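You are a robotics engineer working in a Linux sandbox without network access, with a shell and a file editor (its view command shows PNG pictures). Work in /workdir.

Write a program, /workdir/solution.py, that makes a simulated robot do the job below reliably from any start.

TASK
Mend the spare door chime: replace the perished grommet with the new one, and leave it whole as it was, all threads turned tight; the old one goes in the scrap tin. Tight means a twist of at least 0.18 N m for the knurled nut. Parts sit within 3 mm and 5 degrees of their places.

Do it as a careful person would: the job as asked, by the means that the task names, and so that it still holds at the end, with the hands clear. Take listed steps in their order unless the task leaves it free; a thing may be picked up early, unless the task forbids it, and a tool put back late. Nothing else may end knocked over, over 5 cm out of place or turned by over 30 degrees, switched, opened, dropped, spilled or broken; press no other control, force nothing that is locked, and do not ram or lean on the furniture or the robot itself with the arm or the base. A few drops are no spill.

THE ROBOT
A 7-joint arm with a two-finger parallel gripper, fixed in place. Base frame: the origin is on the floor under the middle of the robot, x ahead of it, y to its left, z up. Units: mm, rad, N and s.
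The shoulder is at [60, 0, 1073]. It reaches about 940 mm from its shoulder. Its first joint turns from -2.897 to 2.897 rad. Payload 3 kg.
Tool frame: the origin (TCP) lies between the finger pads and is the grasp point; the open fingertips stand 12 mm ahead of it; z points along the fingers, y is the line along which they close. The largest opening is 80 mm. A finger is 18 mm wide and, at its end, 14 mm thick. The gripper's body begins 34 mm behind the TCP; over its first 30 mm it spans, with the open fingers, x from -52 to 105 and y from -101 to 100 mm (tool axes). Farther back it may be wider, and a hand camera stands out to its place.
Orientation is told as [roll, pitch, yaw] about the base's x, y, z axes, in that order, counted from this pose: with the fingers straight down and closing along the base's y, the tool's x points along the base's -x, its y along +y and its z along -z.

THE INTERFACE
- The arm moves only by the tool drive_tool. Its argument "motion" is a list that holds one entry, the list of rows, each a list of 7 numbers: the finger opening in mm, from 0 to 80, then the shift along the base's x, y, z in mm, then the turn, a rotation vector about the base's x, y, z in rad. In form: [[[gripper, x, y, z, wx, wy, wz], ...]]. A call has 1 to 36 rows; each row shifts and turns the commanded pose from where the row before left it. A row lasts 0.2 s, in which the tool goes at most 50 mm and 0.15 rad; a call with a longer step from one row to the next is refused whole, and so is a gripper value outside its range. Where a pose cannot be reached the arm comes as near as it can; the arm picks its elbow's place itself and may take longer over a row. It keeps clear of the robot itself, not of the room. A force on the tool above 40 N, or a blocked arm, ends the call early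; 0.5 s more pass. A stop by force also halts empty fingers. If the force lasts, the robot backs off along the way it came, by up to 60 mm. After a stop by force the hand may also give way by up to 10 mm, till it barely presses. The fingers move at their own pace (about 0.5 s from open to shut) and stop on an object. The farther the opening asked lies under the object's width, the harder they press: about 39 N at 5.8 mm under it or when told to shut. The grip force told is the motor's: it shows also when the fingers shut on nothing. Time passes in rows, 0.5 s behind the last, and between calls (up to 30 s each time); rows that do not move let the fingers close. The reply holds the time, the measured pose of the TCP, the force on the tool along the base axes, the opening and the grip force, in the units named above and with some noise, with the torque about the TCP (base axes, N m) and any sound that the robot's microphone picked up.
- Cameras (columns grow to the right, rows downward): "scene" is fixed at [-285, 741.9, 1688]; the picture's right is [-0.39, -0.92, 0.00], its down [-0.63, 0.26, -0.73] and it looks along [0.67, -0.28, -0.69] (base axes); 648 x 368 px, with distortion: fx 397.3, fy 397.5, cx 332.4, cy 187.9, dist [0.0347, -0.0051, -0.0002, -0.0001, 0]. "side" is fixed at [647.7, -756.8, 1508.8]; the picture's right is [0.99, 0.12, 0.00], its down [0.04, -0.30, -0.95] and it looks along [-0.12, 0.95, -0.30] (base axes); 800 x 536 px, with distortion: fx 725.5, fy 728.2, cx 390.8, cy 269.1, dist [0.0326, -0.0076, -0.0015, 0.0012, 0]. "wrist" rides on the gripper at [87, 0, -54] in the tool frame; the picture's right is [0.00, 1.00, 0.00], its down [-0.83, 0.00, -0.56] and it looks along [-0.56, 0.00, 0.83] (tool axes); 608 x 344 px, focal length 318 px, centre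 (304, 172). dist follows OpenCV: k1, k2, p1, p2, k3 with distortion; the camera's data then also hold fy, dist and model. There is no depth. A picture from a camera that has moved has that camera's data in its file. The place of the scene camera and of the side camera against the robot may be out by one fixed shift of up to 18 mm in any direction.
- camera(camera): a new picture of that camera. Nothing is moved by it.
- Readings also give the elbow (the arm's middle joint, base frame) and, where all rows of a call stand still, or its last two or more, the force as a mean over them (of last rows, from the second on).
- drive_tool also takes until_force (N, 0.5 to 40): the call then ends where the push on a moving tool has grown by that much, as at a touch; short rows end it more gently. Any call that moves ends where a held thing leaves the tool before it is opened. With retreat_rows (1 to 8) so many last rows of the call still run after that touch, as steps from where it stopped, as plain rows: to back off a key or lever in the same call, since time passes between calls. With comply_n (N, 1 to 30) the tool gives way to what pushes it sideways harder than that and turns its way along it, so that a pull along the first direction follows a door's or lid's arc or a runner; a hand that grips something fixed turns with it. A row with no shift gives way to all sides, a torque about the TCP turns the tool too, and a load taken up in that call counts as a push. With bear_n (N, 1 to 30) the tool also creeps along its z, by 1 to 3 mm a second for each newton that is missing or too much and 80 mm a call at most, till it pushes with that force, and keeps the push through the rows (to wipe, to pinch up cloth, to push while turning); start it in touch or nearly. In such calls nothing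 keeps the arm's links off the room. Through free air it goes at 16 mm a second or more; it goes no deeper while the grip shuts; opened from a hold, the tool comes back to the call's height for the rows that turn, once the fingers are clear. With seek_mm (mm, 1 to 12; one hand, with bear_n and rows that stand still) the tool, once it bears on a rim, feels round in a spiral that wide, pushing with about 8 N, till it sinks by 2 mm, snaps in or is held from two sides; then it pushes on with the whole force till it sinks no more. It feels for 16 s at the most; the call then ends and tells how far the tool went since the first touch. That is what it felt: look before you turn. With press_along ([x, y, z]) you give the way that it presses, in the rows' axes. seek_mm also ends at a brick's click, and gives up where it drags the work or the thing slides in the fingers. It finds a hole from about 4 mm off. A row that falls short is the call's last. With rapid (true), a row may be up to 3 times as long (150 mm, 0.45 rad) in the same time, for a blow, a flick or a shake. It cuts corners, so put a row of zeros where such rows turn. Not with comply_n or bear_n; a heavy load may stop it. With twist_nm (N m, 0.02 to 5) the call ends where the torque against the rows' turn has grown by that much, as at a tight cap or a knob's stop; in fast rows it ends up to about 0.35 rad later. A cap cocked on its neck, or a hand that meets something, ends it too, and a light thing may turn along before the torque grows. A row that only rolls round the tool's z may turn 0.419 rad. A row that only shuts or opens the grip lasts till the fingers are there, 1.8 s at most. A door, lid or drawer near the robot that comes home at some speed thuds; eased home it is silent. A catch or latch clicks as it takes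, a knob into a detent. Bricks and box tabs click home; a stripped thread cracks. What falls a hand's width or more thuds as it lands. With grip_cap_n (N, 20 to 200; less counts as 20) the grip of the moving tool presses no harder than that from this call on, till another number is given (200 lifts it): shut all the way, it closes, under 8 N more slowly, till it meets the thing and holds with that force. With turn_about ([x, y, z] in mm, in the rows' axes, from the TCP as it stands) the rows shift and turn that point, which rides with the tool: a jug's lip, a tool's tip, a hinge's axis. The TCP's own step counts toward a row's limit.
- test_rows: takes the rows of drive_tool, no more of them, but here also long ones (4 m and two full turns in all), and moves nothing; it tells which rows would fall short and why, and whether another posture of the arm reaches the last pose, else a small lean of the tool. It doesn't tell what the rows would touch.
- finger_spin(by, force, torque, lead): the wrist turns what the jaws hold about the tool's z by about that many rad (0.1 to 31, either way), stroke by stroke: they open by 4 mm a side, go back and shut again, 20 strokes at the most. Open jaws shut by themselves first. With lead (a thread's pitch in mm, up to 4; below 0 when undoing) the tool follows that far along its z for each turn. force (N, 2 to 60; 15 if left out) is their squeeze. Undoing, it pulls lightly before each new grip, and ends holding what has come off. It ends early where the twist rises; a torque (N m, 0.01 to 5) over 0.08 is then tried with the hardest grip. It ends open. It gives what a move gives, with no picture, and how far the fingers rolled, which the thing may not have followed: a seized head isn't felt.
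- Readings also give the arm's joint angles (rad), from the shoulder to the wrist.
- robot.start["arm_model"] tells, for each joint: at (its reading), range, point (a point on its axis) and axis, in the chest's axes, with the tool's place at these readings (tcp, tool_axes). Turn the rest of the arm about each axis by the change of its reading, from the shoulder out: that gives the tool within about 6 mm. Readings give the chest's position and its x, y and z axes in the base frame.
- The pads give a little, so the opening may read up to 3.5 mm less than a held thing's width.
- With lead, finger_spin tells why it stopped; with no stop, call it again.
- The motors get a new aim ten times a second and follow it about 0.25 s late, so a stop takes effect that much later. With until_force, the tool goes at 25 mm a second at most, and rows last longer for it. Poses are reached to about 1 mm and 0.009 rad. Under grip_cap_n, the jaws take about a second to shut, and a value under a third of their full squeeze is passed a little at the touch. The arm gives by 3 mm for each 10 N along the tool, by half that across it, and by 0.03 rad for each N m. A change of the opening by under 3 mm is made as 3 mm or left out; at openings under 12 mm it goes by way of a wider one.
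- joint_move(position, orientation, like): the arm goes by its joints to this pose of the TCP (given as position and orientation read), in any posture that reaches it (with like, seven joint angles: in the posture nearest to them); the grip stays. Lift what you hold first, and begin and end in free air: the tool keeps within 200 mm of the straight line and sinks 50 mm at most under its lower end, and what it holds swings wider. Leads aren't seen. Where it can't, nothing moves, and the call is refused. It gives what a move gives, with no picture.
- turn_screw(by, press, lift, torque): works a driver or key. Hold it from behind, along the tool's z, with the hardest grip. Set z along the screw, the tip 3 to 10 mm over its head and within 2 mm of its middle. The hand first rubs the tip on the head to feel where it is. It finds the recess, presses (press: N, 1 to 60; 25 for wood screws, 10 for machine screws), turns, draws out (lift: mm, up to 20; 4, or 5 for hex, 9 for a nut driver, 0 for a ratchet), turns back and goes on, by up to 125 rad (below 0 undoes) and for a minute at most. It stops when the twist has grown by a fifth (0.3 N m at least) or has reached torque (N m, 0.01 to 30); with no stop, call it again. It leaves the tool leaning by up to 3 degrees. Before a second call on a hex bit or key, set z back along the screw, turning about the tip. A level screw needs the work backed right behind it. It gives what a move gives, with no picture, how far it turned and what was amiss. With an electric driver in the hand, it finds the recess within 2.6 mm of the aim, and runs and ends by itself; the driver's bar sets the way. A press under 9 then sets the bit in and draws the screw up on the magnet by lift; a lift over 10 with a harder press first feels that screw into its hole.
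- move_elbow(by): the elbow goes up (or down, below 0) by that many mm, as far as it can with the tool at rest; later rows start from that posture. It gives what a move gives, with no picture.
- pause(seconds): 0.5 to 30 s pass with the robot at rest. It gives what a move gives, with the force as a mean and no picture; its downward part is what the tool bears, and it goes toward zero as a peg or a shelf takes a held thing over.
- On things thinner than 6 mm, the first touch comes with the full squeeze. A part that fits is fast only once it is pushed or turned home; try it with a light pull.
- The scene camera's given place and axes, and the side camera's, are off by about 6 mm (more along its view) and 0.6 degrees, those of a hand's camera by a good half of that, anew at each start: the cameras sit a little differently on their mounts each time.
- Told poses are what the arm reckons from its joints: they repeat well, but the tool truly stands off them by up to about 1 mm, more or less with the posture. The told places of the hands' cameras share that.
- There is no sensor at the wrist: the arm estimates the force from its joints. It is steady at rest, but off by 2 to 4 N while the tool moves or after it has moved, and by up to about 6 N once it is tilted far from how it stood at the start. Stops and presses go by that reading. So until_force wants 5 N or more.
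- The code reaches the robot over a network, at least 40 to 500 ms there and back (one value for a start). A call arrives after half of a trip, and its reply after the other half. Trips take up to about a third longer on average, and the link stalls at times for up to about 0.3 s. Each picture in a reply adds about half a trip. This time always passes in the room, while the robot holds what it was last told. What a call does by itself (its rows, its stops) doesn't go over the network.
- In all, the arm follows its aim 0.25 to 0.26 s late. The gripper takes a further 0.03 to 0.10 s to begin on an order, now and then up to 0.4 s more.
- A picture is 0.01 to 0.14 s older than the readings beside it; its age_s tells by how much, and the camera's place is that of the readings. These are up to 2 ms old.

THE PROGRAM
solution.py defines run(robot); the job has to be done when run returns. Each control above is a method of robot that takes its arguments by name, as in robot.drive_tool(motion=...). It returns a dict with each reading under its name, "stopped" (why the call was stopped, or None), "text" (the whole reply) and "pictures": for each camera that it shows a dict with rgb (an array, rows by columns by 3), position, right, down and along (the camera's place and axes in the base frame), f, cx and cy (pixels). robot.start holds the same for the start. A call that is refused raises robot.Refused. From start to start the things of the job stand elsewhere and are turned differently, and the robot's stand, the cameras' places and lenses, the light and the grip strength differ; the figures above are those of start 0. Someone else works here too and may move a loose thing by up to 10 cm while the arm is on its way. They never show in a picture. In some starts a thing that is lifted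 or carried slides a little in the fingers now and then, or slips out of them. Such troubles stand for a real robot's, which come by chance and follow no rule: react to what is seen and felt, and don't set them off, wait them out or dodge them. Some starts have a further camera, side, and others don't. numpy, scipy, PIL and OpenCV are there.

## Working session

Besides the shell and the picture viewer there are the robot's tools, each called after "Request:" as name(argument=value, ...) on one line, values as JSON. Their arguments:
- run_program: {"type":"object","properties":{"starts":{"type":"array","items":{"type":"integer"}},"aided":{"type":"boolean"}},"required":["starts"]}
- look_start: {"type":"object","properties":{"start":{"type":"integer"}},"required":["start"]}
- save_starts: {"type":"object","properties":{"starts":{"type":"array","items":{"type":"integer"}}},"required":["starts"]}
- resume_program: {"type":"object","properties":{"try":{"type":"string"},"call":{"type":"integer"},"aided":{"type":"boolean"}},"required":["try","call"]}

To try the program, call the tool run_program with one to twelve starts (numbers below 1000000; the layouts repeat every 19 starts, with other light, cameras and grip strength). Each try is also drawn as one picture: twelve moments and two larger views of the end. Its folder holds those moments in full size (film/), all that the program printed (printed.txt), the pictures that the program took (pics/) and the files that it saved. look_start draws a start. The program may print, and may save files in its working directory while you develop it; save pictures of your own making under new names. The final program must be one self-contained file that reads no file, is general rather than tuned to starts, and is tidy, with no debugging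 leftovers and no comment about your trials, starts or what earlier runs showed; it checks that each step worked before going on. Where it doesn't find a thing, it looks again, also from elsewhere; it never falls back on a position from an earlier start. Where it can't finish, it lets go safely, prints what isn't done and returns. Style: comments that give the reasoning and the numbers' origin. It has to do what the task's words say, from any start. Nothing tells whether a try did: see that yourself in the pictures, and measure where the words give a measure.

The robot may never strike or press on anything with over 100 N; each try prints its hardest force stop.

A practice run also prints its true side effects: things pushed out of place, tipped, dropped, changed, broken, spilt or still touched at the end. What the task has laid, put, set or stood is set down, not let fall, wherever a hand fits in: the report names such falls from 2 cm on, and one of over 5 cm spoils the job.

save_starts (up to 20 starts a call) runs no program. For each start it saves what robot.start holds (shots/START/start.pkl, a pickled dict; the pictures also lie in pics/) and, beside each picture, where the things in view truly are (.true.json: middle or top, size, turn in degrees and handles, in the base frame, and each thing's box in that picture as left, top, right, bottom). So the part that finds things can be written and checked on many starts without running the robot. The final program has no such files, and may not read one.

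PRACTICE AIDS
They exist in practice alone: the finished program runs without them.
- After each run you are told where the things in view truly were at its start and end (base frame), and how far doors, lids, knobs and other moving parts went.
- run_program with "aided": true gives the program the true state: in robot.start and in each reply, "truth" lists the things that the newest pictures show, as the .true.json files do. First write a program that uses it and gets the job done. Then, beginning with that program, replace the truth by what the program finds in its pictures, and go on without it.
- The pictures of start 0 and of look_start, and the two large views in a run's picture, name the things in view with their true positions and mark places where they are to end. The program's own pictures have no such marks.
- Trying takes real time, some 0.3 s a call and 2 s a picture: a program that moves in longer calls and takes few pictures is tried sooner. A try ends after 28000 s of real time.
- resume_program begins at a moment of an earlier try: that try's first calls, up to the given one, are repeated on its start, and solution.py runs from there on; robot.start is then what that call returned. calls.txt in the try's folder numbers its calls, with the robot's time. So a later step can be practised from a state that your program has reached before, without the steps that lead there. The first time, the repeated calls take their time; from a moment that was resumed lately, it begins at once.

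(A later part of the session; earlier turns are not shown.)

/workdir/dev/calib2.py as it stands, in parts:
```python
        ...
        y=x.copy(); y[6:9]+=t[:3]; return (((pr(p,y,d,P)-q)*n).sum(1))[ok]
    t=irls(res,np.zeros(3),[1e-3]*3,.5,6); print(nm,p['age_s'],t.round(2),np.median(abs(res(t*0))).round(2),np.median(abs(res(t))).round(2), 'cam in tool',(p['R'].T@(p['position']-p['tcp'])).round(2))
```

```bash
mkdir -p /workdir/dev/src; cd /workdir/dev; python3 -c "
import pickle; print(pickle.load(open('cal0.pkl','rb')))"
cat > src/a_base.py <<'EOF'
"""Mend the door chime: swap its perished grommet for the new one.

The chime is taken apart from the top (nut, cover, two keeper caps, tone bar,
old grommet) and built up again in the reverse order, as its sheet shows.

All places are in the work frame unless said otherwise: the origin is on the
bench top under the chime's stud, x runs along the chime to the right, y away
from the robot and z up. Units are mm, rad and N.
"""
from functools import cached_property

import cv2
import numpy as np
from scipy import ndimage
from scipy.spatial.transform import Rotation

UP = np.array([0., 0., 1.])
FINGERS_DOWN = np.diag([-1., 1., -1.])
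FACING = np.pi / 2       # hand yaw with its camera on the robot's side
SHOULDER = np.array([60., 0., 1073.])       # base frame
TIPS = 12.               # the fingertips stand this far ahead of the TCP
LENS = np.array([87., 0., -54.])            # hand camera, tool frame


class Trouble(Exception):
    """A step did not work; the text says what was seen or felt."""


class Slipped(Trouble):
    """The held part is no longer between the fingers."""


def turn(vector):
    return Rotation.from_rotvec(vector).as_matrix()


def about_z(angle):
    return turn(UP * angle)


def attitude(yaw, tilt=0.):
    """Tool axes; the fingers close level, and tilt > 0 raises the camera."""
    return about_z(yaw) @ turn([0., tilt, 0.]) @ FINGERS_DOWN


def unit(vectors):
    size = np.linalg.norm(vectors, axis=-1, keepdims=True)
    return vectors / np.maximum(size, 1e-9)


def wrap(angle, period=2 * np.pi):
    return (angle + period / 2) % period - period / 2


def at_height(point, z):
    return np.array([point[0], point[1], z], float)


def apart(a, b):
    """Distance between two places, seen from above."""
    return float(np.hypot(a[0] - b[0], a[1] - b[1]))


class Frame:
    """The work frame in the base frame, and the hand camera's mount error."""

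    def __init__(self, values):
        self.values = np.array(values, float)
        self.mount_turn, self.mount_shift = self.values[:3], self.values[3:6]
        self.origin, self.heading = self.values[6:9], self.values[9]
        self.axes = about_z(self.heading)

    def from_base(self, point):
        return (point - self.origin) @ self.axes

    def to_base(self, point):
        return self.axes @ point + self.origin


BASE = Frame(np.zeros(10))


class Arm:
    """Straight-line moves to poses given as place, yaw and tilt."""

    ROW_TURN = 0.12      # of the 0.15 rad that a row may turn
    # Joint 7 reads about (bearing from the shoulder - yaw) and runs from
    # -3.65 to 2.08, so the yaw stays within 2.86 of (bearing + 0.785).
    YAW_MIDDLE, YAW_PLAY = 0.785, 2.7

    def __init__(self, robot):
        self.robot, self.frame = robot, BASE
        self.held_width = None
        self.read(robot.start)
        self.opening = self.width
        self.resync()

    def read(self, reply):
        self.reply = reply
        self.width = reply['width']
        self.heard = ' '.join(line for line in reply['text'].splitlines()
                              if line.startswith('heard'))
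        return reply

    @property
    def position(self):
        return self.frame.from_base(np.array(self.reply['position']))

    @property
    def axes(self):
        told = Rotation.from_euler('xyz', self.reply['orientation'])
        return self.frame.axes.T @ told.as_matrix() @ FINGERS_DOWN

    @property
    def force(self):
        return np.array(self.reply['ft_force']) @ self.frame.axes

    def bearing(self, point):
        return np.arctan2(*(point - self.frame.from_base(SHOULDER))[1::-1])

    def resync(self):
        """Take the measured pose as the commanded one."""
        self.aim, self.aim_axes = self.position, self.axes
        yaw = np.arctan2(-self.aim_axes[0, 1], self.aim_axes[1, 1])
        by_joint = self.bearing(self.aim) - self.reply['joint angles'][6]
        self.yaw = by_joint + wrap(yaw - by_joint)
        self.tilt = np.arcsin(self.aim_axes[2, 0])

    def set_frame(self, frame):
        change = about_z(self.frame.heading - frame.heading)
        self.aim = frame.from_base(self.frame.to_base(self.aim))
        self.aim_axes = change @ self.aim_axes
        self.yaw += self.frame.heading - frame.heading
        self.frame = frame

    def within_wrist(self, position, yaw):
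        """The yaw, unwound to lie between joint 7's stops; None if not."""
        middle = self.bearing(position) + self.YAW_MIDDLE
        off = wrap(yaw - middle)
        return middle + off if abs(off) < self.YAW_PLAY else None

    def rows(self, poses, step, row_turn):
        rows = []
        here, axes = self.aim, self.aim_axes
        angles = np.array([self.yaw, self.tilt])
        for position, *goal in poses:
            count = int(max(1, np.ceil(np.linalg.norm(position - here) / step),
                            np.ceil(np.linalg.norm(goal - angles) / row_turn)))
            shift = self.frame.axes @ (position - here) / count
            for between in np.linspace(angles, goal, count + 1)[1:]:
                then = attitude(*between)
                spin = Rotation.from_matrix(then @ axes.T).as_rotvec()
                rows.append([float(value) for value in (
                    self.opening, *shift, *self.frame.axes @ spin)])
                axes = then
            here, angles = position, np.array(goal)
        return rows

    def can_reach(self, poses):
        rows = self.rows(poses, 250., 0.5)[:36]
        return 'would fall short' not in self.robot.test_rows(motion=[rows])

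    def drive(self, rows, **options):
        """Run rows; False if they were stopped."""
        for first in range(0, len(rows), 36):
            self.read(self.robot.drive_tool(motion=[rows[first:first + 36]],
                                            **options))
            if self.held_width and self.width < self.held_width - 8:
                self.held_width = None
                self.resync()
                raise Slipped('the part left the fingers')
            if self.reply['stopped']:
                return False
        return True

    def follow(self, poses, step=45., give=6.):
        """Go through poses; `give` is how far short the tool may end."""
        if self.drive(self.rows(poses, step, self.ROW_TURN)):
            self.aim, self.yaw, self.tilt = poses[-1]
            self.aim_axes = attitude(self.yaw, self.tilt)
            if np.linalg.norm(self.position - self.aim) < give:
                return
        self.resync()
        raise Trouble(self.reply['stopped'] or 'the arm fell short of a pose')

    def shift(self, by, **options):
        self.follow([(self.aim + by, self.yaw, self.tilt)], **options)

    def feel_down(self, z, force=6., step=2.):
        """Sink to height z; True if something was touched on the way."""
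        goal = at_height(self.aim, z)
        rows = self.rows([(goal, self.yaw, self.tilt)], step, self.ROW_TURN)
        arrived = self.drive(rows, until_force=force)
        self.aim = goal if arrived else at_height(goal, self.position[2])
        self.aim_axes = attitude(self.yaw, self.tilt)
        return not arrived

    def rest(self, rows=2):
        self.drive([[float(self.opening)] + [0.] * 6] * rows)

    def set_fingers(self, opening):
        self.opening, self.held_width = opening, None
        self.rest()

    def look(self):
        # A picture may be 0.14 s old, and the arm creeps just after a move.
        self.rest(1)
        picture = self.robot.camera(camera='wrist')['pictures']['wrist']
        return View(picture, self.frame, self.width)
EOF
cat > src/b_view.py <<'EOF'


# ------------------------------------------------------------------ pictures

def sample(image, pixels):
    """Interpolated values at (column, row) places; zero outside the image."""
    flat = pixels.reshape(-1, 2).astype(np.float32)
    grid = np.resize(flat, (len(flat) // 1024 + 1, 1024, 2))
    values = cv2.remap(image, grid, None, cv2.INTER_LINEAR)
    depth = image.shape[2:]
    return values.reshape(-1, *depth)[:len(flat)].reshape(
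        *pixels.shape[:-1], *depth)


def finger_points(opening):
    """Corners of the two fingers in the tool frame."""
    # (z, half width, thickness): a finger grows thicker towards its root.
    sections = (TIPS, 9, 14), (-8, 9, 16), (-36, 11, 28)
    return np.array([[(x, side * (opening / 2 + y), z)
                      for z, half, thick in sections
                      for x in (-half, half) for y in (0, thick)]
                     for side in (-1, 1)], float)


class View:
    """A picture and its camera's pose in a frame."""

    def __init__(self, picture, frame, opening=None):
        self.picture, self.opening = picture, opening
        told = np.transpose([picture[k] for k in ('right', 'down', 'along')])
        told = Rotation.from_matrix(told).as_matrix()
        self.position = frame.from_base(picture['position']
                                        + told @ frame.mount_shift)
        self.axes = frame.axes.T @ told @ turn(frame.mount_turn)
        self.edge_maps = {}

    def moved_to(self, frame):
        return View(self.picture, frame, self.opening)

    def pixels(self, rays):
        """Pixel places of points given in the camera's own axes."""
        camera = self.picture
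        flat = rays[..., :2] / np.maximum(rays[..., 2:], 1e-3)
        if 'dist' in camera:
            # The radial terms are enough for the fixed cameras' rough use.
            square = np.minimum((flat ** 2).sum(-1, keepdims=True), 2.)
            k1, k2 = camera['dist'][:2]
            flat = flat * (1 + k1 * square + k2 * square ** 2)
        focal = camera['f'], camera.get('fy', camera['f'])
        return flat * focal + (camera['cx'] - 0.5, camera['cy'] - 0.5)

    def project(self, points):
        return self.pixels((points - self.position) @ self.axes)

    @cached_property
    def rgb(self):
        return self.picture['rgb'].astype(np.float32)

    @cached_property
    def clear(self):
        """1 where the picture is not covered by the fingers."""
        mask = np.ones(self.rgb.shape[:2], np.float32)
        if self.opening is not None:
            # The camera's right, down and along in tool axes, as specified.
            axes = np.transpose([(0, 1, 0), (-.83, 0, -.56), (-.56, 0, .83)])
            for corners in finger_points(self.opening):
                outline = self.pixels((corners - LENS) @ axes)
                hull = cv2.convexHull(outline.round().astype(np.int32))
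                cv2.fillConvexPoly(mask, hull, 0.)
        return cv2.erode(mask, np.ones((7, 7)), borderValue=0)

    @cached_property
    def tint(self):
        """Log red/green, log blue/green and log brightness of each pixel."""
        # The added 8 grey levels keep the grain in dark places from counting.
        red, green, blue = cv2.split(np.log(
            cv2.GaussianBlur(self.rgb, (0, 0), 0.8) + 8))
        return cv2.merge([red - green, blue - green, green])

    def edges(self, blur):
        """Structure tensor (xx, xy, yy) of the log colours at one scale."""
        if blur not in self.edge_maps:
            smooth = cv2.GaussianBlur(np.log(self.rgb + 24), (0, 0), blur)
            dy, dx = (d * blur for d in np.gradient(smooth, axis=(0, 1)))
            self.edge_maps[blur] = cv2.merge([
                (a * b).sum(-1) for a, b in ((dx, dx), (dx, dy), (dy, dy))])
        return self.edge_maps[blur]


# ----------------------------------------------------------------- the chime
# Its sizes were measured from hand camera pictures and by touch.

BOARD_TOP = 12.
BOARD = (-128, 128, -165, 85)                    # x from, to, y from, to
LABEL = (-115.2, 115.2, -93.5, -76.3)            # white, on the board
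FLANGE, FLANGE_TOP = (-95, 95, -70, 70), 14.5    # of the chime's base
PLATE_TOP = 22.                                  # the grommets lie on it
SHELL, SHELL_TOP = (-92, 92, -67, 67), 61.1      # the cover
RIB, RIB_TOP = (-60, 60, -20, 20), 75.
STRIPES = [(-70, 70, side * y - 1.42, side * y + 1.42)
           for side in (-1, 1) for y in (32.42, 41.42, 50.42)]
STUD_TOP = 85.


def corners(rectangle, z=0.):
    x0, x1, y0, y1 = rectangle
    return np.array([(x0, y0, z), (x1, y0, z), (x1, y1, z), (x0, y1, z)], float)


def outline(rectangle, z, spacing):
    """Points on a level rectangle's sides, and their outward normals."""
    points, normals = [], []
    ends = corners(rectangle, z)
    for start, end in zip(ends, np.roll(ends, -1, axis=0)):
        count = max(1, int(np.linalg.norm(end - start) / spacing))
        points += list(np.linspace(start, end, 2 * count + 1)[1::2])
        normals += [np.cross(unit(end - start), UP)] * count
    return np.array(points), np.array(normals)


def match_chime(view, middle, reach, cell, headings, bench):
    """Best (correlation, frame) of the closed chime in one picture.

    The picture is laid flat at the heights of the board and of the cover,
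    and both layers are correlated at once with the chime's light and dark
    fields. Blue is used: in it wood is dark and white is bright.
    """
    layers = ((BOARD_TOP, [((-128, 128, -165, -70), .25), (LABEL, .8)]),
              (SHELL_TOP, [(SHELL, 1.), (RIB, .15)]
               + [((-70, 70, y - 10, y + 10), .7) for y in (-41.4, 41.4)]))
    steps = np.arange(-reach, reach, cell)
    x, y = np.meshgrid(middle[0] + steps, middle[1] + steps)
    blue = view.rgb[..., 2].copy()
    flats = [sample(blue, view.project(np.dstack([x, y, 0 * x + bench + z])))
             for z, _ in layers]
    half = int(210 / cell)
    best = -1., BASE
    for heading in headings:
        patterns = np.zeros((len(layers), 2 * half + 1, 2 * half + 1), 'f4')
        for pattern, (_, fields) in zip(patterns, layers):
            for field, shade in fields:
                shape = (corners(field) @ about_z(heading).T)[:, :2]
                cv2.fillConvexPoly(pattern, ((shape / cell + half) * 16)
                                   .astype(np.int32), shade, shift=4)
        masks = (patterns > 0).astype('f4')
        patterns = (patterns - patterns.sum() / masks.sum()) * masks
        product, total, squares = (
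            sum(cv2.filter2D(flat ** power, -1, kernel)
                for flat, kernel in zip(flats, kernels))
            for power, kernels in ((1, patterns), (1, masks), (2, masks)))
        # 10 grey levels of added spread keep even surfaces from scoring.
        spread = squares - total ** 2 / masks.sum() + 100 * masks.sum()
        score = product / np.sqrt(spread * (patterns ** 2).sum())
        # The label's side is the one that faces the robot.
        score[y * np.cos(heading) - x * np.sin(heading) < 200] = -1
        top = np.unravel_index(score.argmax(), score.shape)
        if score[top] > best[0]:
            best = score[top], Frame([0] * 6 + [x[top], y[top], bench, heading])
    return best


def chime_edges(closed):
    """Points on sharp edges of the chime, with normals to the lighter side."""
    fields = [(LABEL, BOARD_TOP, -1)]
    fields += ([(stripe, SHELL_TOP, 1) for stripe in STRIPES] if closed
               else [(FLANGE, FLANGE_TOP, -1)])
    lines = [(*outline(field, z, 9.), sign) for field, z, sign in fields]
    return (np.vstack([points for points, _, _ in lines]),
            np.vstack([normals * sign for _, normals, sign in lines]))


def measure_edges(view, points, normals, search):
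    """Find each edge within `search` px; gives (points, pixels, normals)."""
    pixels = view.project(points)
    along = unit(view.project(points + np.cross(normals, UP)) - pixels)
    across = along[:, ::-1] * (1, -1)
    lighter = ((view.project(points + normals) - pixels) * across).sum(1)
    across *= np.sign(lighter)[:, None]
    steps = np.arange(-search - 2, search + 2.1, 0.25)
    line = pixels[:, None] + steps[:, None] * across[:, None]
    profile = sum(ndimage.map_coordinates(
        view.rgb[..., 2], (line + k * along[:, None]).T[::-1], order=1).T
        for k in (-1, 0, 1)) / 3
    slope = ndimage.gaussian_filter1d(profile, 2.5, order=1) * 4
    before, here, after = slope[:, 7:-9], slope[:, 8:-8], slope[:, 9:-7]
    peaks = here * (here >= before) * (here > after)
    top = (np.arange(len(points)),
           (peaks * np.exp(-0.5 * (steps[8:-8] / search) ** 2)).argmax(1))
    bend = np.minimum(before[top] - 2 * here[top] + after[top], -1e-6)
    offset = steps[8:-8][top[1]] + 0.125 * (before[top] - after[top]) / bend
    # Grain makes slopes of 1 to 3 grey levels a pixel, the edges 15 and more.
    good = (peaks[top] > 6) & (sample(view.clear, pixels) > 0.9)
    return points[good], (pixels + offset[:, None] * across)[good], across[good]


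def fit_frame(views, frame, leeway, closed=True, searches=(10, 6, 3, 2, 2)):
    """Fit the chime's edges in hand camera views; gives (frame, share).

    `leeway` says how far each of the frame's ten values is expected to be
    out; `share` is the part of the edge points in view that then fit.
    """
    points, normals = chime_edges(closed)
    free = np.flatnonzero(leeway)
    basis = np.diag(leeway)[free]
    change = np.zeros(len(free))
    for search in searches:
        current = Frame(frame.values + change @ basis)
        found = [measure_edges(view.moved_to(current), points, normals, search)
                 for view in views]

        def misses(trial):
            tried = Frame(frame.values + trial @ basis)
            return np.concatenate([
                ((view.moved_to(tried).project(p) - pixels) * across).sum(1)
                for view, (p, pixels, across) in zip(views, found)])

        for _ in range(3):      # Gauss-Newton, with Cauchy weights
            miss = misses(change)
            slopes = np.transpose([(misses(change + 1e-3 * step) - miss) / 1e-3
                                   for step in np.eye(len(free))])
            weighed = slopes.T / (1 + (miss / (search / 4)) ** 2)
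            change -= np.linalg.solve(weighed @ slopes + np.eye(len(free)),
                                      weighed @ miss + change)
    frame = Frame(frame.values + change @ basis)
    in_view = sum(sample(view.clear, view.moved_to(frame).project(points)).sum()
                  for view in views)
    return frame, (abs(misses(change)) < 1.5).sum() / max(in_view, 30)
EOF
cat > t_coarse.py <<'EOF'
import pickle,json,glob,time
exec(open('src/a_base.py').read()+open('src/b_view.py').read())
for s in range(19):
    d=pickle.load(open(f'../shots/{s}/start.pkl','rb'))
    T={t['name']:t for t in json.load(open(glob.glob(f'../shots/{s}/pics/*scene*.true.json')[0]))['things']}
    c=T['chime cover']; out=[]
    for cam in ('scene','side'):
        t=time.time()
        sc,f=match_chime(View(d['pictures'][cam],BASE),(0,0),1000,5.,np.radians(np.arange(0,360,7.5)),900.)
        out.append(f"{cam} {sc:.2f} {np.round(f.origin[:2]-c['centre'][:2])} {np.degrees(wrap(f.heading-np.radians(c['yaw']))):.0f} t{time.time()-t:.1f}")
    print(s,*out)
EOF
python3 t_coarse.py
```

```text
(array([ 1.74277976e-03,  3.05732775e-03,  3.09248156e-03,  2.52508128e+00,
        2.04134006e+00, -1.54230481e+00,  4.39576846e+02,  5.82442772e+02,
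        8.99645997e+02, -7.82781996e-01]), {'sl': np.float64(69.95951985082849), 's0': np.float64(32.42085935056917), 'sp': np.float64(8.995136823353462), 'sw': np.float64(1.4225607112212548), 'sz': np.float64(61.07595614736138), 'lu': np.float64(115.1573611359386), 'lv0': np.float64(-93.45263188039074), 'lv1': np.float64(-76.284127238145), 'ku': np.float64(21.930516880810774), 'kv0': np.float64(-48.939232585742936), 'kv1': np.float64(-34.98098756338068), 'kz': np.float64(22.11291957830903), 'fu': np.float64(95.00052716117587), 'fv': np.float64(69.99193790494274), 'fz': np.float64(14.376912248485024), 'f': 1, 'k1': 0})
0 scene 0.78 [ 4. -7.] 0 t2.6 side 0.67 [-6. -7.] 0 t2.6
1 scene 0.73 [-11.  34.] 0 t2.6 side 0.72 [-6. 19.] 0 t2.7
2 scene 0.75 [-6. 30.] 0 t2.7 side 0.72 [-1. 10.] 0 t2.6
3 scene 0.75 [0. 4.] 0 t2.6 side 0.66 [-265. -331.] 8 t2.6
4 scene 0.77 [-6. -6.] 0 t2.6 side 0.69 [-1. 19.] 0 t2.6
5 scene 0.79 [ 9. -1.] 0 t2.5 side 0.64 [ 194. -381.] 23 t2.5
6 scene 0.76 [-1. -6.] 0 t2.5 side 0.65 [-681.    9.] 8 t2.5
7 scene 0.83 [12. 10.] 0 t2.5 side 0.74 [12. 10.] 0 t2.5
8 scene 0.78 [-14.  13.] 0 t2.5 side 0.69 [-9. 18.] 0 t2.5
9 scene 0.71 [-11.  19.] 0 t2.5 side 0.67 [-16.  19.] 0 t2.5
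10 scene 0.77 [14.  3.] 0 t2.5 side 0.68 [-6.  8.] 0 t2.5
11 scene 0.72 [-11.  20.] 0 t2.5 side 0.63 [ 349. -700.] 8 t2.5
12 scene 0.76 [29. -2.] 0 t2.5 side 0.63 [-811.  198.] 0 t2.5
13 scene 0.77 [14. -2.] 0 t2.5 side 0.67 [-1. 18.] 0 t2.5
14 scene 0.80 [ 9. -2.] 0 t2.5 side 0.69 [-286. -522.] 0 t2.5
15 scene 0.75 [14.  8.] 0 t2.5 side 0.65 [-486. -237.] 0 t2.5
16 scene 0.73 [ 11. -16.] 0 t2.5 side 0.68 [-14.  14.] 0 t2.5
17 scene 0.71 [-5. 13.] 0 t2.6 side 0.63 [330. 448.] -45 t2.5
18 scene 0.78 [14. -5.] 0 t2.5 side 0.66 [-6.  0.] 0 t2.5
```

```bash
cd /workdir/dev; cat > devtail.py <<'EOF'


# ======================= DEV ONLY =======================
import pickle as _pk, time as _time, traceback as _tb
_LOG = open('log.txt', 'w')
_META = []
_DEV = dict(truth=None, n=0, job=None)
def log(*a):
    print(*[np.round(x, 2) if isinstance(x, (np.ndarray, float)) else x for x in a], file=_LOG, flush=True)
class _Proxy:
    def __init__(s, r):
        s._r = r; s.start = r.start; s.Refused = r.Refused
    def __getattr__(s, name):
        f = getattr(s._r, name)
        def call(**k):
            rep = f(**k); _DEV['n'] += 1
            job = _DEV['job']
            if name == 'camera':
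                _DEV['truth'] = rep.get('truth')
                if job is not None:
                    pic = {a: b for a, b in rep['pictures'][k['camera']].items() if a != 'rgb'}
                    _META.append(dict(n=_DEV['n'], cam=k['camera'], pic=pic, truth=rep.get('truth'), width=job.arm.width, frame=job.arm.frame.values.copy(), tcp=job.arm.position, axes=job.arm.axes))
                log('#', _DEV['n'], 'camera', k['camera'])
            elif name == 'test_rows':
                if 'would fall short' in rep: log('#', _DEV['n'], 'test', rep['text'][:150].replace('\n', ' '))
            else:
                p = np.array(rep['position'])
                if job is not None: p = job.arm.frame.from_base(p)
                extra = {a: b for a, b in k.items() if a != 'motion'}
                odd = [l for l in rep['text'].splitlines() if l.split(':')[0] not in ('clock','position','orientation','ft_force','mean force','wrist_torque','width','finger_force','joint angles','elbow','chest position','chest axes') and not l.startswith('joints allow')]
                log('#', _DEV['n'], name[:6], len(k['motion'][0]) if 'motion' in k else '', 't', rep['clock'], np.round(p, 1), 'F', rep['ft_force'], 'Tz', rep['wrist_torque'][2], 'w', rep['width'], extra or '', ' | '.join(odd)[:260])
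            return rep
        return call
_init = Job.__init__
def _init2(s, robot):
    _init(s, robot); _DEV['job'] = s
Job.__init__ = _init2
_run = run
def run(robot):
    try:
        _run(_Proxy(robot))
    except Exception:
        print(_tb.format_exc()[-1200:])
    finally:
        j = _DEV['job']
        _pk.dump(dict(meta=_META, frame=j.arm.frame.values if j else None), open('meta.pkl', 'wb'))
EOF
cat > s_job.py <<'EOF'


class Job:
    def __init__(self, robot):
        self.robot = robot
        self.arm = Arm(robot)

    def viewpoint(self, target, yaw, tilt, distance):
        """TCP place from which the target shows above the fingers."""
        sight = unit(np.array([-0.45, 0., 0.89]))
        return target - attitude(yaw, tilt) @ (LENS + sight * distance)

    def look_at(self, target, yaw, tilt, distance):
        arm = self.arm
        place = self.viewpoint(np.array(target, float), yaw, tilt, distance)
        yaw = arm.within_wrist(place, yaw)
        if yaw is None or not arm.can_reach([(place, yaw, tilt)]):
            return None
        arm.follow([(place, yaw, tilt)])
        return arm.look()

    def survey(self):
        arm = self.arm
        view = View(self.robot.start['pictures']['scene'], BASE)
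        score, frame = match_chime(view, (0, 0), 1000, 5., np.radians(np.arange(0, 360, 7.5)), 900.)
        arm.set_frame(frame)
        first = self.look_at((0, -40, 30), FACING, 0.15, 340)
        view = first.moved_to(BASE)
        score, frame = max((match_chime(view, frame.origin, 280, 2.5, frame.heading + np.radians(np.arange(-8, 9, 2)), frame.origin[2] + dz) for dz in (-20, -10, 0, 10, 20)), key=lambda m: m[0])
        log('wrist match', score, frame.values)
        frame, share = fit_frame([first], frame, [0] * 6 + [5, 5, 10, .03], searches=(4, 3, 2))
        log('first fit', share, frame.values)
        arm.set_frame(frame)
        views = [first]
        for target, yaw, tilt, distance in (((-210, -70, 0), 90, .3, 340), ((-90, -60, 20), 20, 0, 290), ((0, -25, 55), 0, .6, 200), ((0, -25, 55), 0, 0, 190),
                ((0, -25, 55), 90, 0, 190), ((200, -60, 0), 90, .3, 340), ((100, -60, 20), 170, .2, 300), ((0, -25, 55), 180, .6, 200), ((0, -25, 55), 180, 0, 190)):
            v = self.look_at(target, np.radians(yaw), tilt, distance)
            if v: views.append(v)
        frame, share = fit_frame(views, frame, [.008] * 3 + [4] * 3 + [5, 5, 5, .02])
        log('fit', len(views), share, frame.values * ([1000] * 3 + [1] * 6 + [57.296]))
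        arm.set_frame(frame)
        print('fit', len(views), round(share, 2), np.round(frame.values * ([1000] * 3 + [1] * 6 + [57.296]), 1))
        for t in self.robot.start['truth']:
            if t['name'] == 'new grommet':
                c = frame.from_base(np.array(t['centre']))
                for yaw in (30, 90, 150):
                    self.look_at(c, np.radians(yaw), .25, 190)


def run(robot):
    Job(robot).survey()
EOF
cat src/a_base.py src/b_view.py s_job.py devtail.py > ../solution.py; cat > rl.py <<'EOF'
# offline loader for dev runs
import pickle,glob,os,sys,json
import numpy as np, cv2
def load_run(d):
    if not os.path.isdir(d): d=glob.glob(f'/workdir/runs/{int(d):03d}_*')[0]
    M=pickle.load(open(d+'/meta.pkl','rb'))
    fs=sorted(glob.glob(d+'/pics/*.png'),key=lambda f:int(os.path.basename(f).split('_')[0]))
    fs=[f for f in fs if int(os.path.basename(f).split('_')[0])>0]
    fs=fs[len(fs)-len(M['meta']):]
    for m,f in zip(M['meta'],fs): m['file']=f
    M['dir']=d
    return M
def pic(m): return dict(m['pic'],rgb=cv2.imread(m['file'])[:,:,::-1].copy())
EOF
```

```text
(no output)
```

Request:
run_program(starts=[2,7,11], aided=true)

```text
start 2: the program ran to its end; ended at 3 s after 1 calls; force stops 0; side effects: none; picture: runs/010_start2/film.png
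truly, at the start (base frame, mm): new grommet middle [357.0, 480.0, 912.0], turned -133.0 degrees; chime cover middle [476.0, 405.0, 945.0], turned -45.0 degrees; knurled nut middle [476.0, 405.0, 984.0], turned -45.0 degrees; chime scrap top [215.0, 514.0, 904.0], turned -25.0 degrees; scrap tin middle [215.0, 514.0, 914.0], turned -25.0 degrees; masking tape middle [-30.0, 791.0, 912.0], turned 135.0 degrees
truly, at the end (base frame, mm): new grommet middle [357.0, 480.0, 912.0], turned -133.0 degrees; chime cover middle [476.0, 405.0, 945.0], turned -45.0 degrees; knurled nut middle [476.0, 405.0, 984.0], turned -45.0 degrees; chime scrap top [215.0, 514.0, 904.0], turned -25.0 degrees; scrap tin middle [215.0, 514.0, 914.0], turned -25.0 degrees; masking tape middle [-30.0, 791.0, 912.0], turned 135.0 degrees
Traceback (most recent call last):
  File "solution.py", line 528, in run
    _run(_Proxy(robot))
    ~~~~^^^^^^^^^^^^^^^
  File "solution.py", line 487, in run
    Job(robot).survey()
    ~~~~~~~~~~~~~~~~~^^
  File "solution.py", line 464, in survey
    view = first.moved_to(BASE)
           ^^^^^^^^^^^^^^
AttributeError: 'NoneType' object has no attribute 'moved_to'

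start 7: the program ran to its end; ended at 3 s after 1 calls; force stops 0; side effects: none; picture: runs/010_start7/film.png
truly, at the start (base frame, mm): new grommet middle [558.0, -146.0, 905.0], turned 10.0 degrees; chime cover middle [723.0, 50.0, 945.0], turned -90.0 degrees; knurled nut middle [723.0, 50.0, 984.0], turned -90.0 degrees; chime scrap top [637.0, 328.0, 904.0], turned -114.0 degrees
truly, at the end (base frame, mm): new grommet middle [558.0, -146.0, 905.0], turned 10.0 degrees; chime cover middle [723.0, 50.0, 945.0], turned -90.0 degrees; knurled nut middle [723.0, 50.0, 984.0], turned -90.0 degrees; chime scrap top [637.0, 328.0, 904.0], turned -114.0 degrees
Traceback (most recent call last):
  File "solution.py", line 528, in run
    _run(_Proxy(robot))
    ~~~~^^^^^^^^^^^^^^^
  File "solution.py", line 487, in run
    Job(robot).survey()
    ~~~~~~~~~~~~~~~~~^^
  File "solution.py", line 464, in survey
    view = first.moved_to(BASE)
           ^^^^^^^^^^^^^^
AttributeError: 'NoneType' object has no attribute 'moved_to'

start 11: the program ran to its end; ended at 3 s after 1 calls; force stops 0; side effects: none; picture: runs/010_start11/film.png
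truly, at the start (base frame, mm): new grommet middle [390.0, 522.0, 912.0], turned 37.0 degrees; chime cover middle [476.0, 405.0, 945.0], turned -45.0 degrees; knurled nut middle [476.0, 405.0, 984.0], turned -45.0 degrees; chime scrap top [263.0, 507.0, 904.0], turned -60.0 degrees; scrap tin middle [263.0, 507.0, 914.0], turned -60.0 degrees
truly, at the end (base frame, mm): new grommet middle [390.0, 522.0, 912.0], turned 37.0 degrees; chime cover middle [476.0, 405.0, 945.0], turned -45.0 degrees; knurled nut middle [476.0, 405.0, 984.0], turned -45.0 degrees; chime scrap top [263.0, 507.0, 904.0], turned -60.0 degrees; scrap tin middle [263.0, 507.0, 914.0], turned -60.0 degrees
Traceback (most recent call last):
  File "solution.py", line 528, in run
    _run(_Proxy(robot))
    ~~~~^^^^^^^^^^^^^^^
  File "solution.py", line 487, in run
    Job(robot).survey()
    ~~~~~~~~~~~~~~~~~^^
  File "solution.py", line 464, in survey
    view = first.moved_to(BASE)
           ^^^^^^^^^^^^^^
AttributeError: 'NoneType' object has no attribute 'moved_to'
```

```bash
cd /workdir; cat runs/010_start*/log.txt; grep -n "would\|every" runs/008_start0/printed.txt | cut -c1-700
```

```text
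# 1 test would fall short: row 12, 13, 14, 15 (row 12: joint 1, 7 at its end (1 is at the shoulder); short by 10.0 mm and 0.227 rad; another posture of the arm
# 1 test would fall short: row 12, 13, 14, 15 (row 12: joint 1, 7 at its end (1 is at the shoulder); short by 12.0 mm and 0.209 rad; another posture of the arm
# 1 test would fall short: row 10, 11, 12, 13 (row 10: joint 2, 7 at its end (1 is at the shoulder); short by 12.0 mm and 0.262 rad; another posture of the arm
1:{'stopped': None, 'text': 'would fall short: row 1, 2 (row 1: the arm is stretched; short by 292.0 mm and 0.0 rad; no clear posture reaches the last pose from here)', 'would fall short': 'row 1, 2 (row 1: the arm is stretched; short by 292.0 mm and 0.0 rad; no clear posture reaches the last pose from here)', 'truth': [{'name': 'new grommet', 'centre': [338.0, 516.0, 917.0], 'size': [26.0, 26.0, 11.0], 'yaw': 113.0, 'tilt': 0, 'foot_top_z': [912.0, 923.0]}, {'name': 'grommet', 'centre': [444.0, 520.0, 928.0], 'size': [26.0, 26.0, 11.0], 'yaw': -45.0, 'tilt': 0, 'foot_top_z': [922.0, 933.0]}, {'name': 'grommet', 'centre': [443.0, 639.0, 928.0], 'size': [26.0, 26.0, 11.0], 'yaw': -45.0, 'tilt
2:{'stopped': None, 'text': 'every row is in reach', 'every row is in reach': '', 'truth': [{'name': 'new grommet', 'centre': [338.0, 516.0, 917.0], 'size': [26.0, 26.0, 11.0], 'yaw': 113.0, 'tilt': 0, 'foot_top_z': [912.0, 923.0]}, {'name': 'grommet', 'centre': [444.0, 520.0, 928.0], 'size': [26.0, 26.0, 11.0], 'yaw': -45.0, 'tilt': 0, 'foot_top_z': [922.0, 933.0]}, {'name': 'grommet', 'centre': [443.0, 639.0, 928.0], 'size': [26.0, 26.0, 11.0], 'yaw': -45.0, 'tilt': 0, 'foot_top_z': [922.0, 933.0]}, {'name': 'grommet', 'centre': [497.0, 585.0, 928.0], 'size': [26.0, 26.0, 11.0], 'yaw': -45.0, 'tilt': 0, 'foot_top_z':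 [922.0, 933.0]}, {'name': 'long tone bar', 'centre': [314.0, 502.0, 928.0
```

```bash
cd /workdir/dev; python3 - <<'EOF'
s=open('src/a_base.py').read()
s=s.replace("""        self.yaw += self.frame.heading - frame.heading
        self.frame = frame
""","""        self.yaw += wrap(self.frame.heading - frame.heading)
        self.frame = frame
        self.yaw = self.unwind(self.aim, self.yaw)
""")
s=s.replace('''    def within_wrist(self, position, yaw):
        """The yaw, unwound to lie between joint 7's stops; None if not."""
        middle = self.bearing(position) + self.YAW_MIDDLE
        off = wrap(yaw - middle)
        return middle + off if abs(off) < self.YAW_PLAY else None
''','''    def unwind(self, position, yaw):
        """The same yaw, wound so as to lie between joint 7's stops."""
        middle = self.bearing(position) + self.YAW_MIDDLE
        return middle + wrap(yaw - middle)
''')
s=s.replace("YAW_MIDDLE, YAW_PLAY = 0.785, 2.7","YAW_MIDDLE = 0.785")
open('src/a_base.py','w').write(s)
s=open('s_job.py').read()
s=s.replace("arm.within_wrist(place, yaw)","arm.unwind(place, yaw)").replace("yaw is None or ","")
open('s_job.py','w').write(s)
EOF
cat src/a_base.py src/b_view.py s_job.py devtail.py > ../solution.py
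```

```text
(no output)
```

Request:
run_program(starts=[2,7,11,0,3,12], aided=true)

```text
start 2: the program ran to its end; ended at 59 s after 52 calls; force stops 0; side effects: none; picture: runs/011_start2/film.png
truly, at the start (base frame, mm): new grommet middle [357.0, 480.0, 912.0], turned -133.0 degrees; chime cover middle [476.0, 405.0, 945.0], turned -45.0 degrees; knurled nut middle [476.0, 405.0, 984.0], turned -45.0 degrees; chime scrap top [215.0, 514.0, 904.0], turned -25.0 degrees; scrap tin middle [215.0, 514.0, 914.0], turned -25.0 degrees; masking tape middle [-30.0, 791.0, 912.0], turned 135.0 degrees
truly, at the end (base frame, mm): new grommet middle [357.0, 480.0, 912.0], turned -133.0 degrees; chime cover middle [476.0, 405.0, 945.0], turned -45.0 degrees; knurled nut middle [476.0, 405.0, 984.0], turned -45.0 degrees; chime scrap top [215.0, 514.0, 904.0], turned -25.0 degrees; scrap tin middle [215.0, 514.0, 914.0], turned -25.0 degrees; torch middle [550.0, 621.0, 922.0], turned -155.0 degrees; faucet drawer of the organizer middle [457.0, 824.0, 1014.0], slid to 0.0 (shut 0.0, open 110.0); anchors drawer of the organizer middle [457.0, 824.0, 1099.0], slid to 0.0 (shut 0.0, open 110.0); spare drawer of the organizer middle [457.0, 824.0, 927.0], slid to 0.0 (shut 0.0, open 110.0); tape measure middle [699.0, 557.0, 933.0], turned 165.0 degrees; workbench left top drawer middle [193.0, 706.0, 731.0], slid to 0.0 (shut 0.0, open 370.0); felt drawer of the organizer middle [377.0, 904.0, 1014.0], slid to 0.0 (shut 0.0, open 110.0); washers drawer of the organizer middle [377.0, 904.0, 1099.0], slid to -0.0 (shut 0.0, open 110.0); fuses drawer of the organizer middle [377.0, 904.0, 927.0], slid to 0.0 (shut 0.0, open 110.0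)
truly, parts that move: battery tester spring contact slides from 0 (shut) to 6 (open) mm: -0 at the start, -0 to -0 on the way, -0 at the end; anchors drawer of the organizer slides from 0 (shut) to 110 (open) mm: 0 at the start, 0 to 0 on the way, 0 at the end; faucet drawer of the organizer slides from 0 (shut) to 110 (open) mm: 0 at the start, 0 to 0 on the way, 0 at the end; washers drawer of the organizer slides from 0 (shut) to 110 (open) mm: -0 at the start, -0 to -0 on the way, -0 at the end; spare drawer of the organizer slides from 0 (shut) to 110 (open) mm: 0 at the start, 0 to 0 on the way, 0 at the end; felt drawer of the organizer slides from 0 (shut) to 110 (open) mm: 0 at the start, 0 to 0 on the way, 0 at the end; battery tester button slides from 0 (shut) to 2 (open) mm: -0 at the start, -0 to -0 on the way, -0 at the end; workbench right drawer slides from 0 (shut) to 370 (open) mm: 0 at the start, 0 to 0 on the way, 0 at the end
fit 10 0.44 [-1.700e+00 -1.100e+00 -2.000e+00 -4.000e-01 -3.800e+00 -1.200e+00
  4.758e+02  4.049e+02  9.003e+02  3.150e+02]

start 7: the program ran to its end; ended at 53 s after 52 calls; force stops 0; side effects: none; picture: runs/011_start7/film.png
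truly, at the start (base frame, mm): new grommet middle [558.0, -146.0, 905.0], turned 10.0 degrees; chime cover middle [723.0, 50.0, 945.0], turned -90.0 degrees; knurled nut middle [723.0, 50.0, 984.0], turned -90.0 degrees; chime scrap top [637.0, 328.0, 904.0], turned -114.0 degrees
truly, at the end (base frame, mm): new grommet middle [558.0, -146.0, 905.0], turned 10.0 degrees; chime cover middle [723.0, 50.0, 945.0], turned -90.0 degrees; knurled nut middle [723.0, 50.0, 984.0], turned -90.0 degrees; battery tester spring contact middle [666.0, -248.0, 925.0], slid to -0.0 (shut 0.0, open 6.0); battery tester button middle [661.0, -296.0, 920.0], slid to -0.0 (shut 0.0, open 2.0); battery tester middle [688.0, -280.0, 915.0], turned -98.0 degrees; workbench right drawer middle [735.0, -142.0, 731.0], slid to 0.0 (shut 0.0, open 370.0); rubber mallet middle [948.0, -280.0, 929.0], turned 98.0 degrees; tape measure middle [988.0, 0.0, 933.0], turned 120.0 degrees
truly, parts that move: battery tester spring contact slides from 0 (shut) to 6 (open) mm: -0 at the start, -0 to -0 on the way, -0 at the end; battery tester button slides from 0 (shut) to 2 (open) mm: -0 at the start, -0 to -0 on the way, -0 at the end; anchors drawer of the organizer slides from 0 (shut) to 110 (open) mm: 0 at the start, 0 to 0 on the way, 0 at the end; faucet drawer of the organizer slides from 0 (shut) to 110 (open) mm: 0 at the start, 0 to 0 on the way, 0 at the end; washers drawer of the organizer slides from 0 (shut) to 110 (open) mm: -0 at the start, -0 to -0 on the way, -0 at the end; spare drawer of the organizer slides from 0 (shut) to 110 (open) mm: 0 at the start, 0 to 0 on the way, 0 at the end; felt drawer of the organizer slides from 0 (shut) to 110 (open) mm: 0 at the start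, 0 to 0 on the way, 0 at the end; workbench right drawer slides from 0 (shut) to 370 (open) mm: 0 at the start, 0 to 0 on the way, 0 at the end
fit 10 0.43 [ 2.000e-01  1.100e+00 -1.100e+00  2.400e+00 -3.600e+00  3.900e+00
  7.186e+02  4.630e+01  8.992e+02  2.700e+02]

start 11: the program ran to its end; ended at 51 s after 52 calls; force stops 0; side effects: none; picture: runs/011_start11/film.png
truly, at the start (base frame, mm): new grommet middle [390.0, 522.0, 912.0], turned 37.0 degrees; chime cover middle [476.0, 405.0, 945.0], turned -45.0 degrees; knurled nut middle [476.0, 405.0, 984.0], turned -45.0 degrees; chime scrap top [263.0, 507.0, 904.0], turned -60.0 degrees; scrap tin middle [263.0, 507.0, 914.0], turned -60.0 degrees
truly, at the end (base frame, mm): new grommet middle [390.0, 522.0, 912.0], turned 37.0 degrees; chime cover middle [476.0, 405.0, 945.0], turned -45.0 degrees; knurled nut middle [476.0, 405.0, 984.0], turned -45.0 degrees; chime scrap top [263.0, 507.0, 904.0], turned -60.0 degrees; scrap tin middle [263.0, 507.0, 914.0], turned -60.0 degrees; torch middle [550.0, 621.0, 922.0], turned -155.0 degrees; faucet drawer of the organizer middle [457.0, 824.0, 1014.0], slid to 0.0 (shut 0.0, open 110.0); anchors drawer of the organizer middle [457.0, 824.0, 1099.0], slid to 0.0 (shut 0.0, open 110.0); spare drawer of the organizer middle [457.0, 824.0, 927.0], slid to 0.0 (shut 0.0, open 110.0); tape measure middle [699.0, 557.0, 933.0], turned 165.0 degrees; fuses drawer of the organizer middle [377.0, 904.0, 927.0], slid to 0.0 (shut 0.0, open 110.0); workbench left top drawer middle [193.0, 706.0, 731.0], slid to 0.0 (shut 0.0, open 370.0); bolts drawer of the organizer middle [296.0, 985.0, 1099.0], slid to 0.0 (shut 0.0, open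 110.0)
truly, parts that move: battery tester spring contact slides from 0 (shut) to 6 (open) mm: -0 at the start, -0 to -0 on the way, -0 at the end; anchors drawer of the organizer slides from 0 (shut) to 110 (open) mm: 0 at the start, 0 to 0 on the way, 0 at the end; faucet drawer of the organizer slides from 0 (shut) to 110 (open) mm: 0 at the start, 0 to 0 on the way, 0 at the end; washers drawer of the organizer slides from 0 (shut) to 110 (open) mm: -0 at the start, -0 to -0 on the way, -0 at the end; spare drawer of the organizer slides from 0 (shut) to 110 (open) mm: 0 at the start, 0 to 0 on the way, 0 at the end; felt drawer of the organizer slides from 0 (shut) to 110 (open) mm: 0 at the start, 0 to 0 on the way, 0 at the end; battery tester button slides from 0 (shut) to 2 (open) mm: -0 at the start, -0 to -0 on the way, -0 at the end; workbench right drawer slides from 0 (shut) to 370 (open) mm: 0 at the start, 0 to 0 on the way, 0 at the end
fit 10 0.75 [-4.000e-01 -1.000e+00  3.000e-01 -9.000e-01 -1.000e+00  8.000e-01
  4.757e+02  4.052e+02  8.997e+02  3.150e+02]

start 0: the program ran to its end; ended at 53 s after 49 calls; force stops 0; side effects: none; picture: runs/011_start0/film.png
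truly, at the start (base frame, mm): new grommet middle [338.0, 516.0, 917.0], turned 113.0 degrees; chime cover middle [441.0, 582.0, 945.0], turned -45.0 degrees; knurled nut middle [441.0, 582.0, 984.0], turned -45.0 degrees; chime scrap top [189.0, 696.0, 904.0], turned -24.0 degrees; scrap tin middle [189.0, 696.0, 914.0], turned -24.0 degrees
truly, at the end (base frame, mm): new grommet middle [338.0, 516.0, 917.0], turned 113.0 degrees; chime cover middle [441.0, 582.0, 945.0], turned -45.0 degrees; knurled nut middle [441.0, 582.0, 984.0], turned -45.0 degrees; chime scrap top [189.0, 696.0, 904.0], turned -24.0 degrees; scrap tin middle [189.0, 696.0, 914.0], turned -24.0 degrees; torch middle [515.0, 798.0, 922.0], turned -155.0 degrees; battery tester spring contact middle [612.0, 331.0, 925.0], slid to -0.0 (shut 0.0, open 6.0); tape measure middle [663.0, 734.0, 933.0], turned 165.0 degrees; workbench right drawer middle [585.0, 455.0, 731.0], slid to 0.0 (shut 0.0, open 370.0); battery tester middle [649.0, 324.0, 915.0], turned -53.0 degrees; battery tester button middle [641.0, 293.0, 920.0], slid to -0.0 (shut 0.0, open 2.0); rubber mallet middle [833.0, 508.0, 929.0], turned 143.0 degrees
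truly, parts that move: battery tester spring contact slides from 0 (shut) to 6 (open) mm: -0 at the start, -0 to -0 on the way, -0 at the end; battery tester button slides from 0 (shut) to 2 (open) mm: -0 at the start, -0 to -0 on the way, -0 at the end; anchors drawer of the organizer slides from 0 (shut) to 110 (open) mm: 0 at the start, 0 to 0 on the way, 0 at the end; faucet drawer of the organizer slides from 0 (shut) to 110 (open) mm: 0 at the start, 0 to 0 on the way, 0 at the end; spare drawer of the organizer slides from 0 (shut) to 110 (open) mm: 0 at the start, 0 to 0 on the way, 0 at the end; workbench right drawer slides from 0 (shut) to 370 (open) mm: 0 at the start, 0 to 0 on the way, 0 at the end
fit 9 0.33 [  2.5   1.8   4.3   2.9   2.   -1.1 439.8 582.3 899.2 315. ]

start 3: the program ran to its end; ended at 53 s after 52 calls; force stops 0; side effects: none; picture: runs/011_start3/film.png
truly, at the start (base frame, mm): new grommet middle [333.0, 306.0, 913.0], turned 153.0 degrees; chime cover middle [405.0, 476.0, 945.0], turned -45.0 degrees; knurled nut middle [405.0, 476.0, 984.0], turned -45.0 degrees; chime scrap top [132.0, 581.0, 904.0], turned -32.0 degrees; scrap tin middle [132.0, 581.0, 914.0], turned -32.0 degrees
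truly, at the end (base frame, mm): new grommet middle [333.0, 306.0, 913.0], turned 153.0 degrees; chime cover middle [405.0, 476.0, 945.0], turned -45.0 degrees; knurled nut middle [405.0, 476.0, 984.0], turned -45.0 degrees; chime scrap top [132.0, 581.0, 904.0], turned -32.0 degrees; battery tester spring contact middle [576.0, 225.0, 925.0], slid to -0.0 (shut 0.0, open 6.0); scrap tin middle [132.0, 581.0, 914.0], turned -32.0 degrees; battery tester middle [614.0, 218.0, 915.0], turned -53.0 degrees; battery tester button middle [606.0, 187.0, 920.0], slid to -0.0 (shut 0.0, open 2.0); workbench right drawer middle [550.0, 348.0, 731.0], slid to 0.0 (shut 0.0, open 370.0); torch middle [479.0, 692.0, 922.0], turned -155.0 degrees; rubber mallet middle [798.0, 402.0, 929.0], turned 143.0 degrees; tape measure middle [628.0, 628.0, 933.0], turned 165.0 degrees
truly, parts that move: battery tester spring contact slides from 0 (shut) to 6 (open) mm: -0 at the start, -0 to -0 on the way, -0 at the end; battery tester button slides from 0 (shut) to 2 (open) mm: -0 at the start, -0 to -0 on the way, -0 at the end; anchors drawer of the organizer slides from 0 (shut) to 110 (open) mm: 0 at the start, 0 to 0 on the way, 0 at the end; faucet drawer of the organizer slides from 0 (shut) to 110 (open) mm: 0 at the start, 0 to 0 on the way, 0 at the end; washers drawer of the organizer slides from 0 (shut) to 110 (open) mm: -0 at the start, -0 to -0 on the way, -0 at the end; spare drawer of the organizer slides from 0 (shut) to 110 (open) mm: 0 at the start, 0 to 0 on the way, 0 at the end; felt drawer of the organizer slides from 0 (shut) to 110 (open) mm: 0 at the start, 0 to 0 on the way, 0 at the end; workbench right drawer slides from 0 (shut) to 370 (open) mm: 0 at the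 start, 0 to 0 on the way, 0 at the end
fit 10 0.45 [-1.600e+00  4.700e+00  5.000e-01  6.000e-01 -1.000e-01  3.000e-01
  4.049e+02  4.759e+02  8.997e+02  3.150e+02]

start 12: the program ran to its end; ended at 49 s after 49 calls; force stops 0; side effects: none; picture: runs/011_start12/film.png
truly, at the start (base frame, mm): new grommet middle [538.0, 387.0, 905.0], turned -163.0 degrees; chime cover middle [441.0, 582.0, 945.0], turned -45.0 degrees; knurled nut middle [441.0, 582.0, 984.0], turned -45.0 degrees; chime scrap top [174.0, 708.0, 904.0], turned -18.0 degrees
truly, at the end (base frame, mm): new grommet middle [538.0, 387.0, 905.0], turned -163.0 degrees; chime cover middle [441.0, 582.0, 945.0], turned -45.0 degrees; knurled nut middle [441.0, 582.0, 984.0], turned -45.0 degrees; chime scrap top [174.0, 708.0, 904.0], turned -18.0 degrees; battery tester spring contact middle [612.0, 331.0, 925.0], slid to -0.0 (shut 0.0, open 6.0); battery tester middle [649.0, 324.0, 915.0], turned -53.0 degrees; battery tester button middle [641.0, 293.0, 920.0], slid to -0.0 (shut 0.0, open 2.0); rubber mallet middle [833.0, 508.0, 929.0], turned 143.0 degrees; workbench right drawer middle [585.0, 455.0, 731.0], slid to 0.0 (shut 0.0, open 370.0); tape measure middle [663.0, 734.0, 933.0], turned 165.0 degrees; door chime leaflet middle [890.0, 593.0, 1050.0], turned -45.0 degrees; torch middle [515.0, 798.0, 922.0], turned -155.0 degrees
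truly, parts that move: battery tester spring contact slides from 0 (shut) to 6 (open) mm: -0 at the start, -0 to -0 on the way, -0 at the end; battery tester button slides from 0 (shut) to 2 (open) mm: -0 at the start, -0 to -0 on the way, -0 at the end; anchors drawer of the organizer slides from 0 (shut) to 110 (open) mm: 0 at the start, 0 to 0 on the way, 0 at the end; faucet drawer of the organizer slides from 0 (shut) to 110 (open) mm: 0 at the start, 0 to 0 on the way, 0 at the end; spare drawer of the organizer slides from 0 (shut) to 110 (open) mm: 0 at the start, 0 to 0 on the way, 0 at the end; workbench right drawer slides from 0 (shut) to 370 (open) mm: 0 at the start, 0 to 0 on the way, 0 at the end
fit 9 0.63 [ 2.700e+00  9.000e-01 -5.200e+00  2.500e+00 -8.000e-01 -1.800e+00
  4.405e+02  5.822e+02  9.003e+02  3.150e+02]
```

```bash
cd /workdir/dev; cat > t_fit.py <<'EOF'
from rl import *
exec(open('src/a_base.py').read()+open('src/b_view.py').read())
M=load_run(sys.argv[1]); fr=Frame(M['frame']); ims=[]
for m in M['meta'][:12]:
    v=View(pic(m),fr,m['width']); im=v.picture['rgb'][:,:,::-1].copy()
    P,N=chime_edges(True); p,q,a=measure_edges(v,P,N,2)
    for x in v.project(P): cv2.circle(im,tuple((x*16).round().astype(int).clip(-99999,99999)),12,(0,0,255),-1,shift=4)
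    e=((v.project(p)-q)*a).sum(1)
    for x in q: cv2.circle(im,tuple((x*16).round().astype(int)),12,(0,255,0),-1,shift=4)
    im[v.clear<.5]//=2
    print(len(p),np.median(abs(e)).round(2) if len(e) else 0,end=' | ')
    ims.append(im)
while len(ims)%3: ims.append(ims[0]*0)
cv2.imwrite('/tmp/a.png',np.vstack([np.hstack(ims[i:i+3]) for i in range(0,len(ims),3)]))
EOF
python3 t_fit.py ../runs/011_start7; grep -v '^#' ../runs/011_start7/log.txt
```

```text
244 0.14 | 217 0.17 | 218 1.03 | 212 0.87 | 176 0.26 | 212 0.2 | 235 0.25 | 159 0.91 | 158 0.55 | 156 0.2 | 4 2.05 | 21 0.7 | wrist match 0.7712816 [  0.     0.     0.     0.     0.     0.   722.5   42.5  900.     4.71]
first fit 0.8 [  0.     0.     0.     0.     0.     0.   720.27  44.   904.24   4.71]
fit 10 0.43 [ 2.3000e-01  1.1300e+00 -1.1400e+00  2.3700e+00 -3.5800e+00  3.9000e+00
  7.1860e+02  4.6250e+01  8.9921e+02  2.7001e+02]
```

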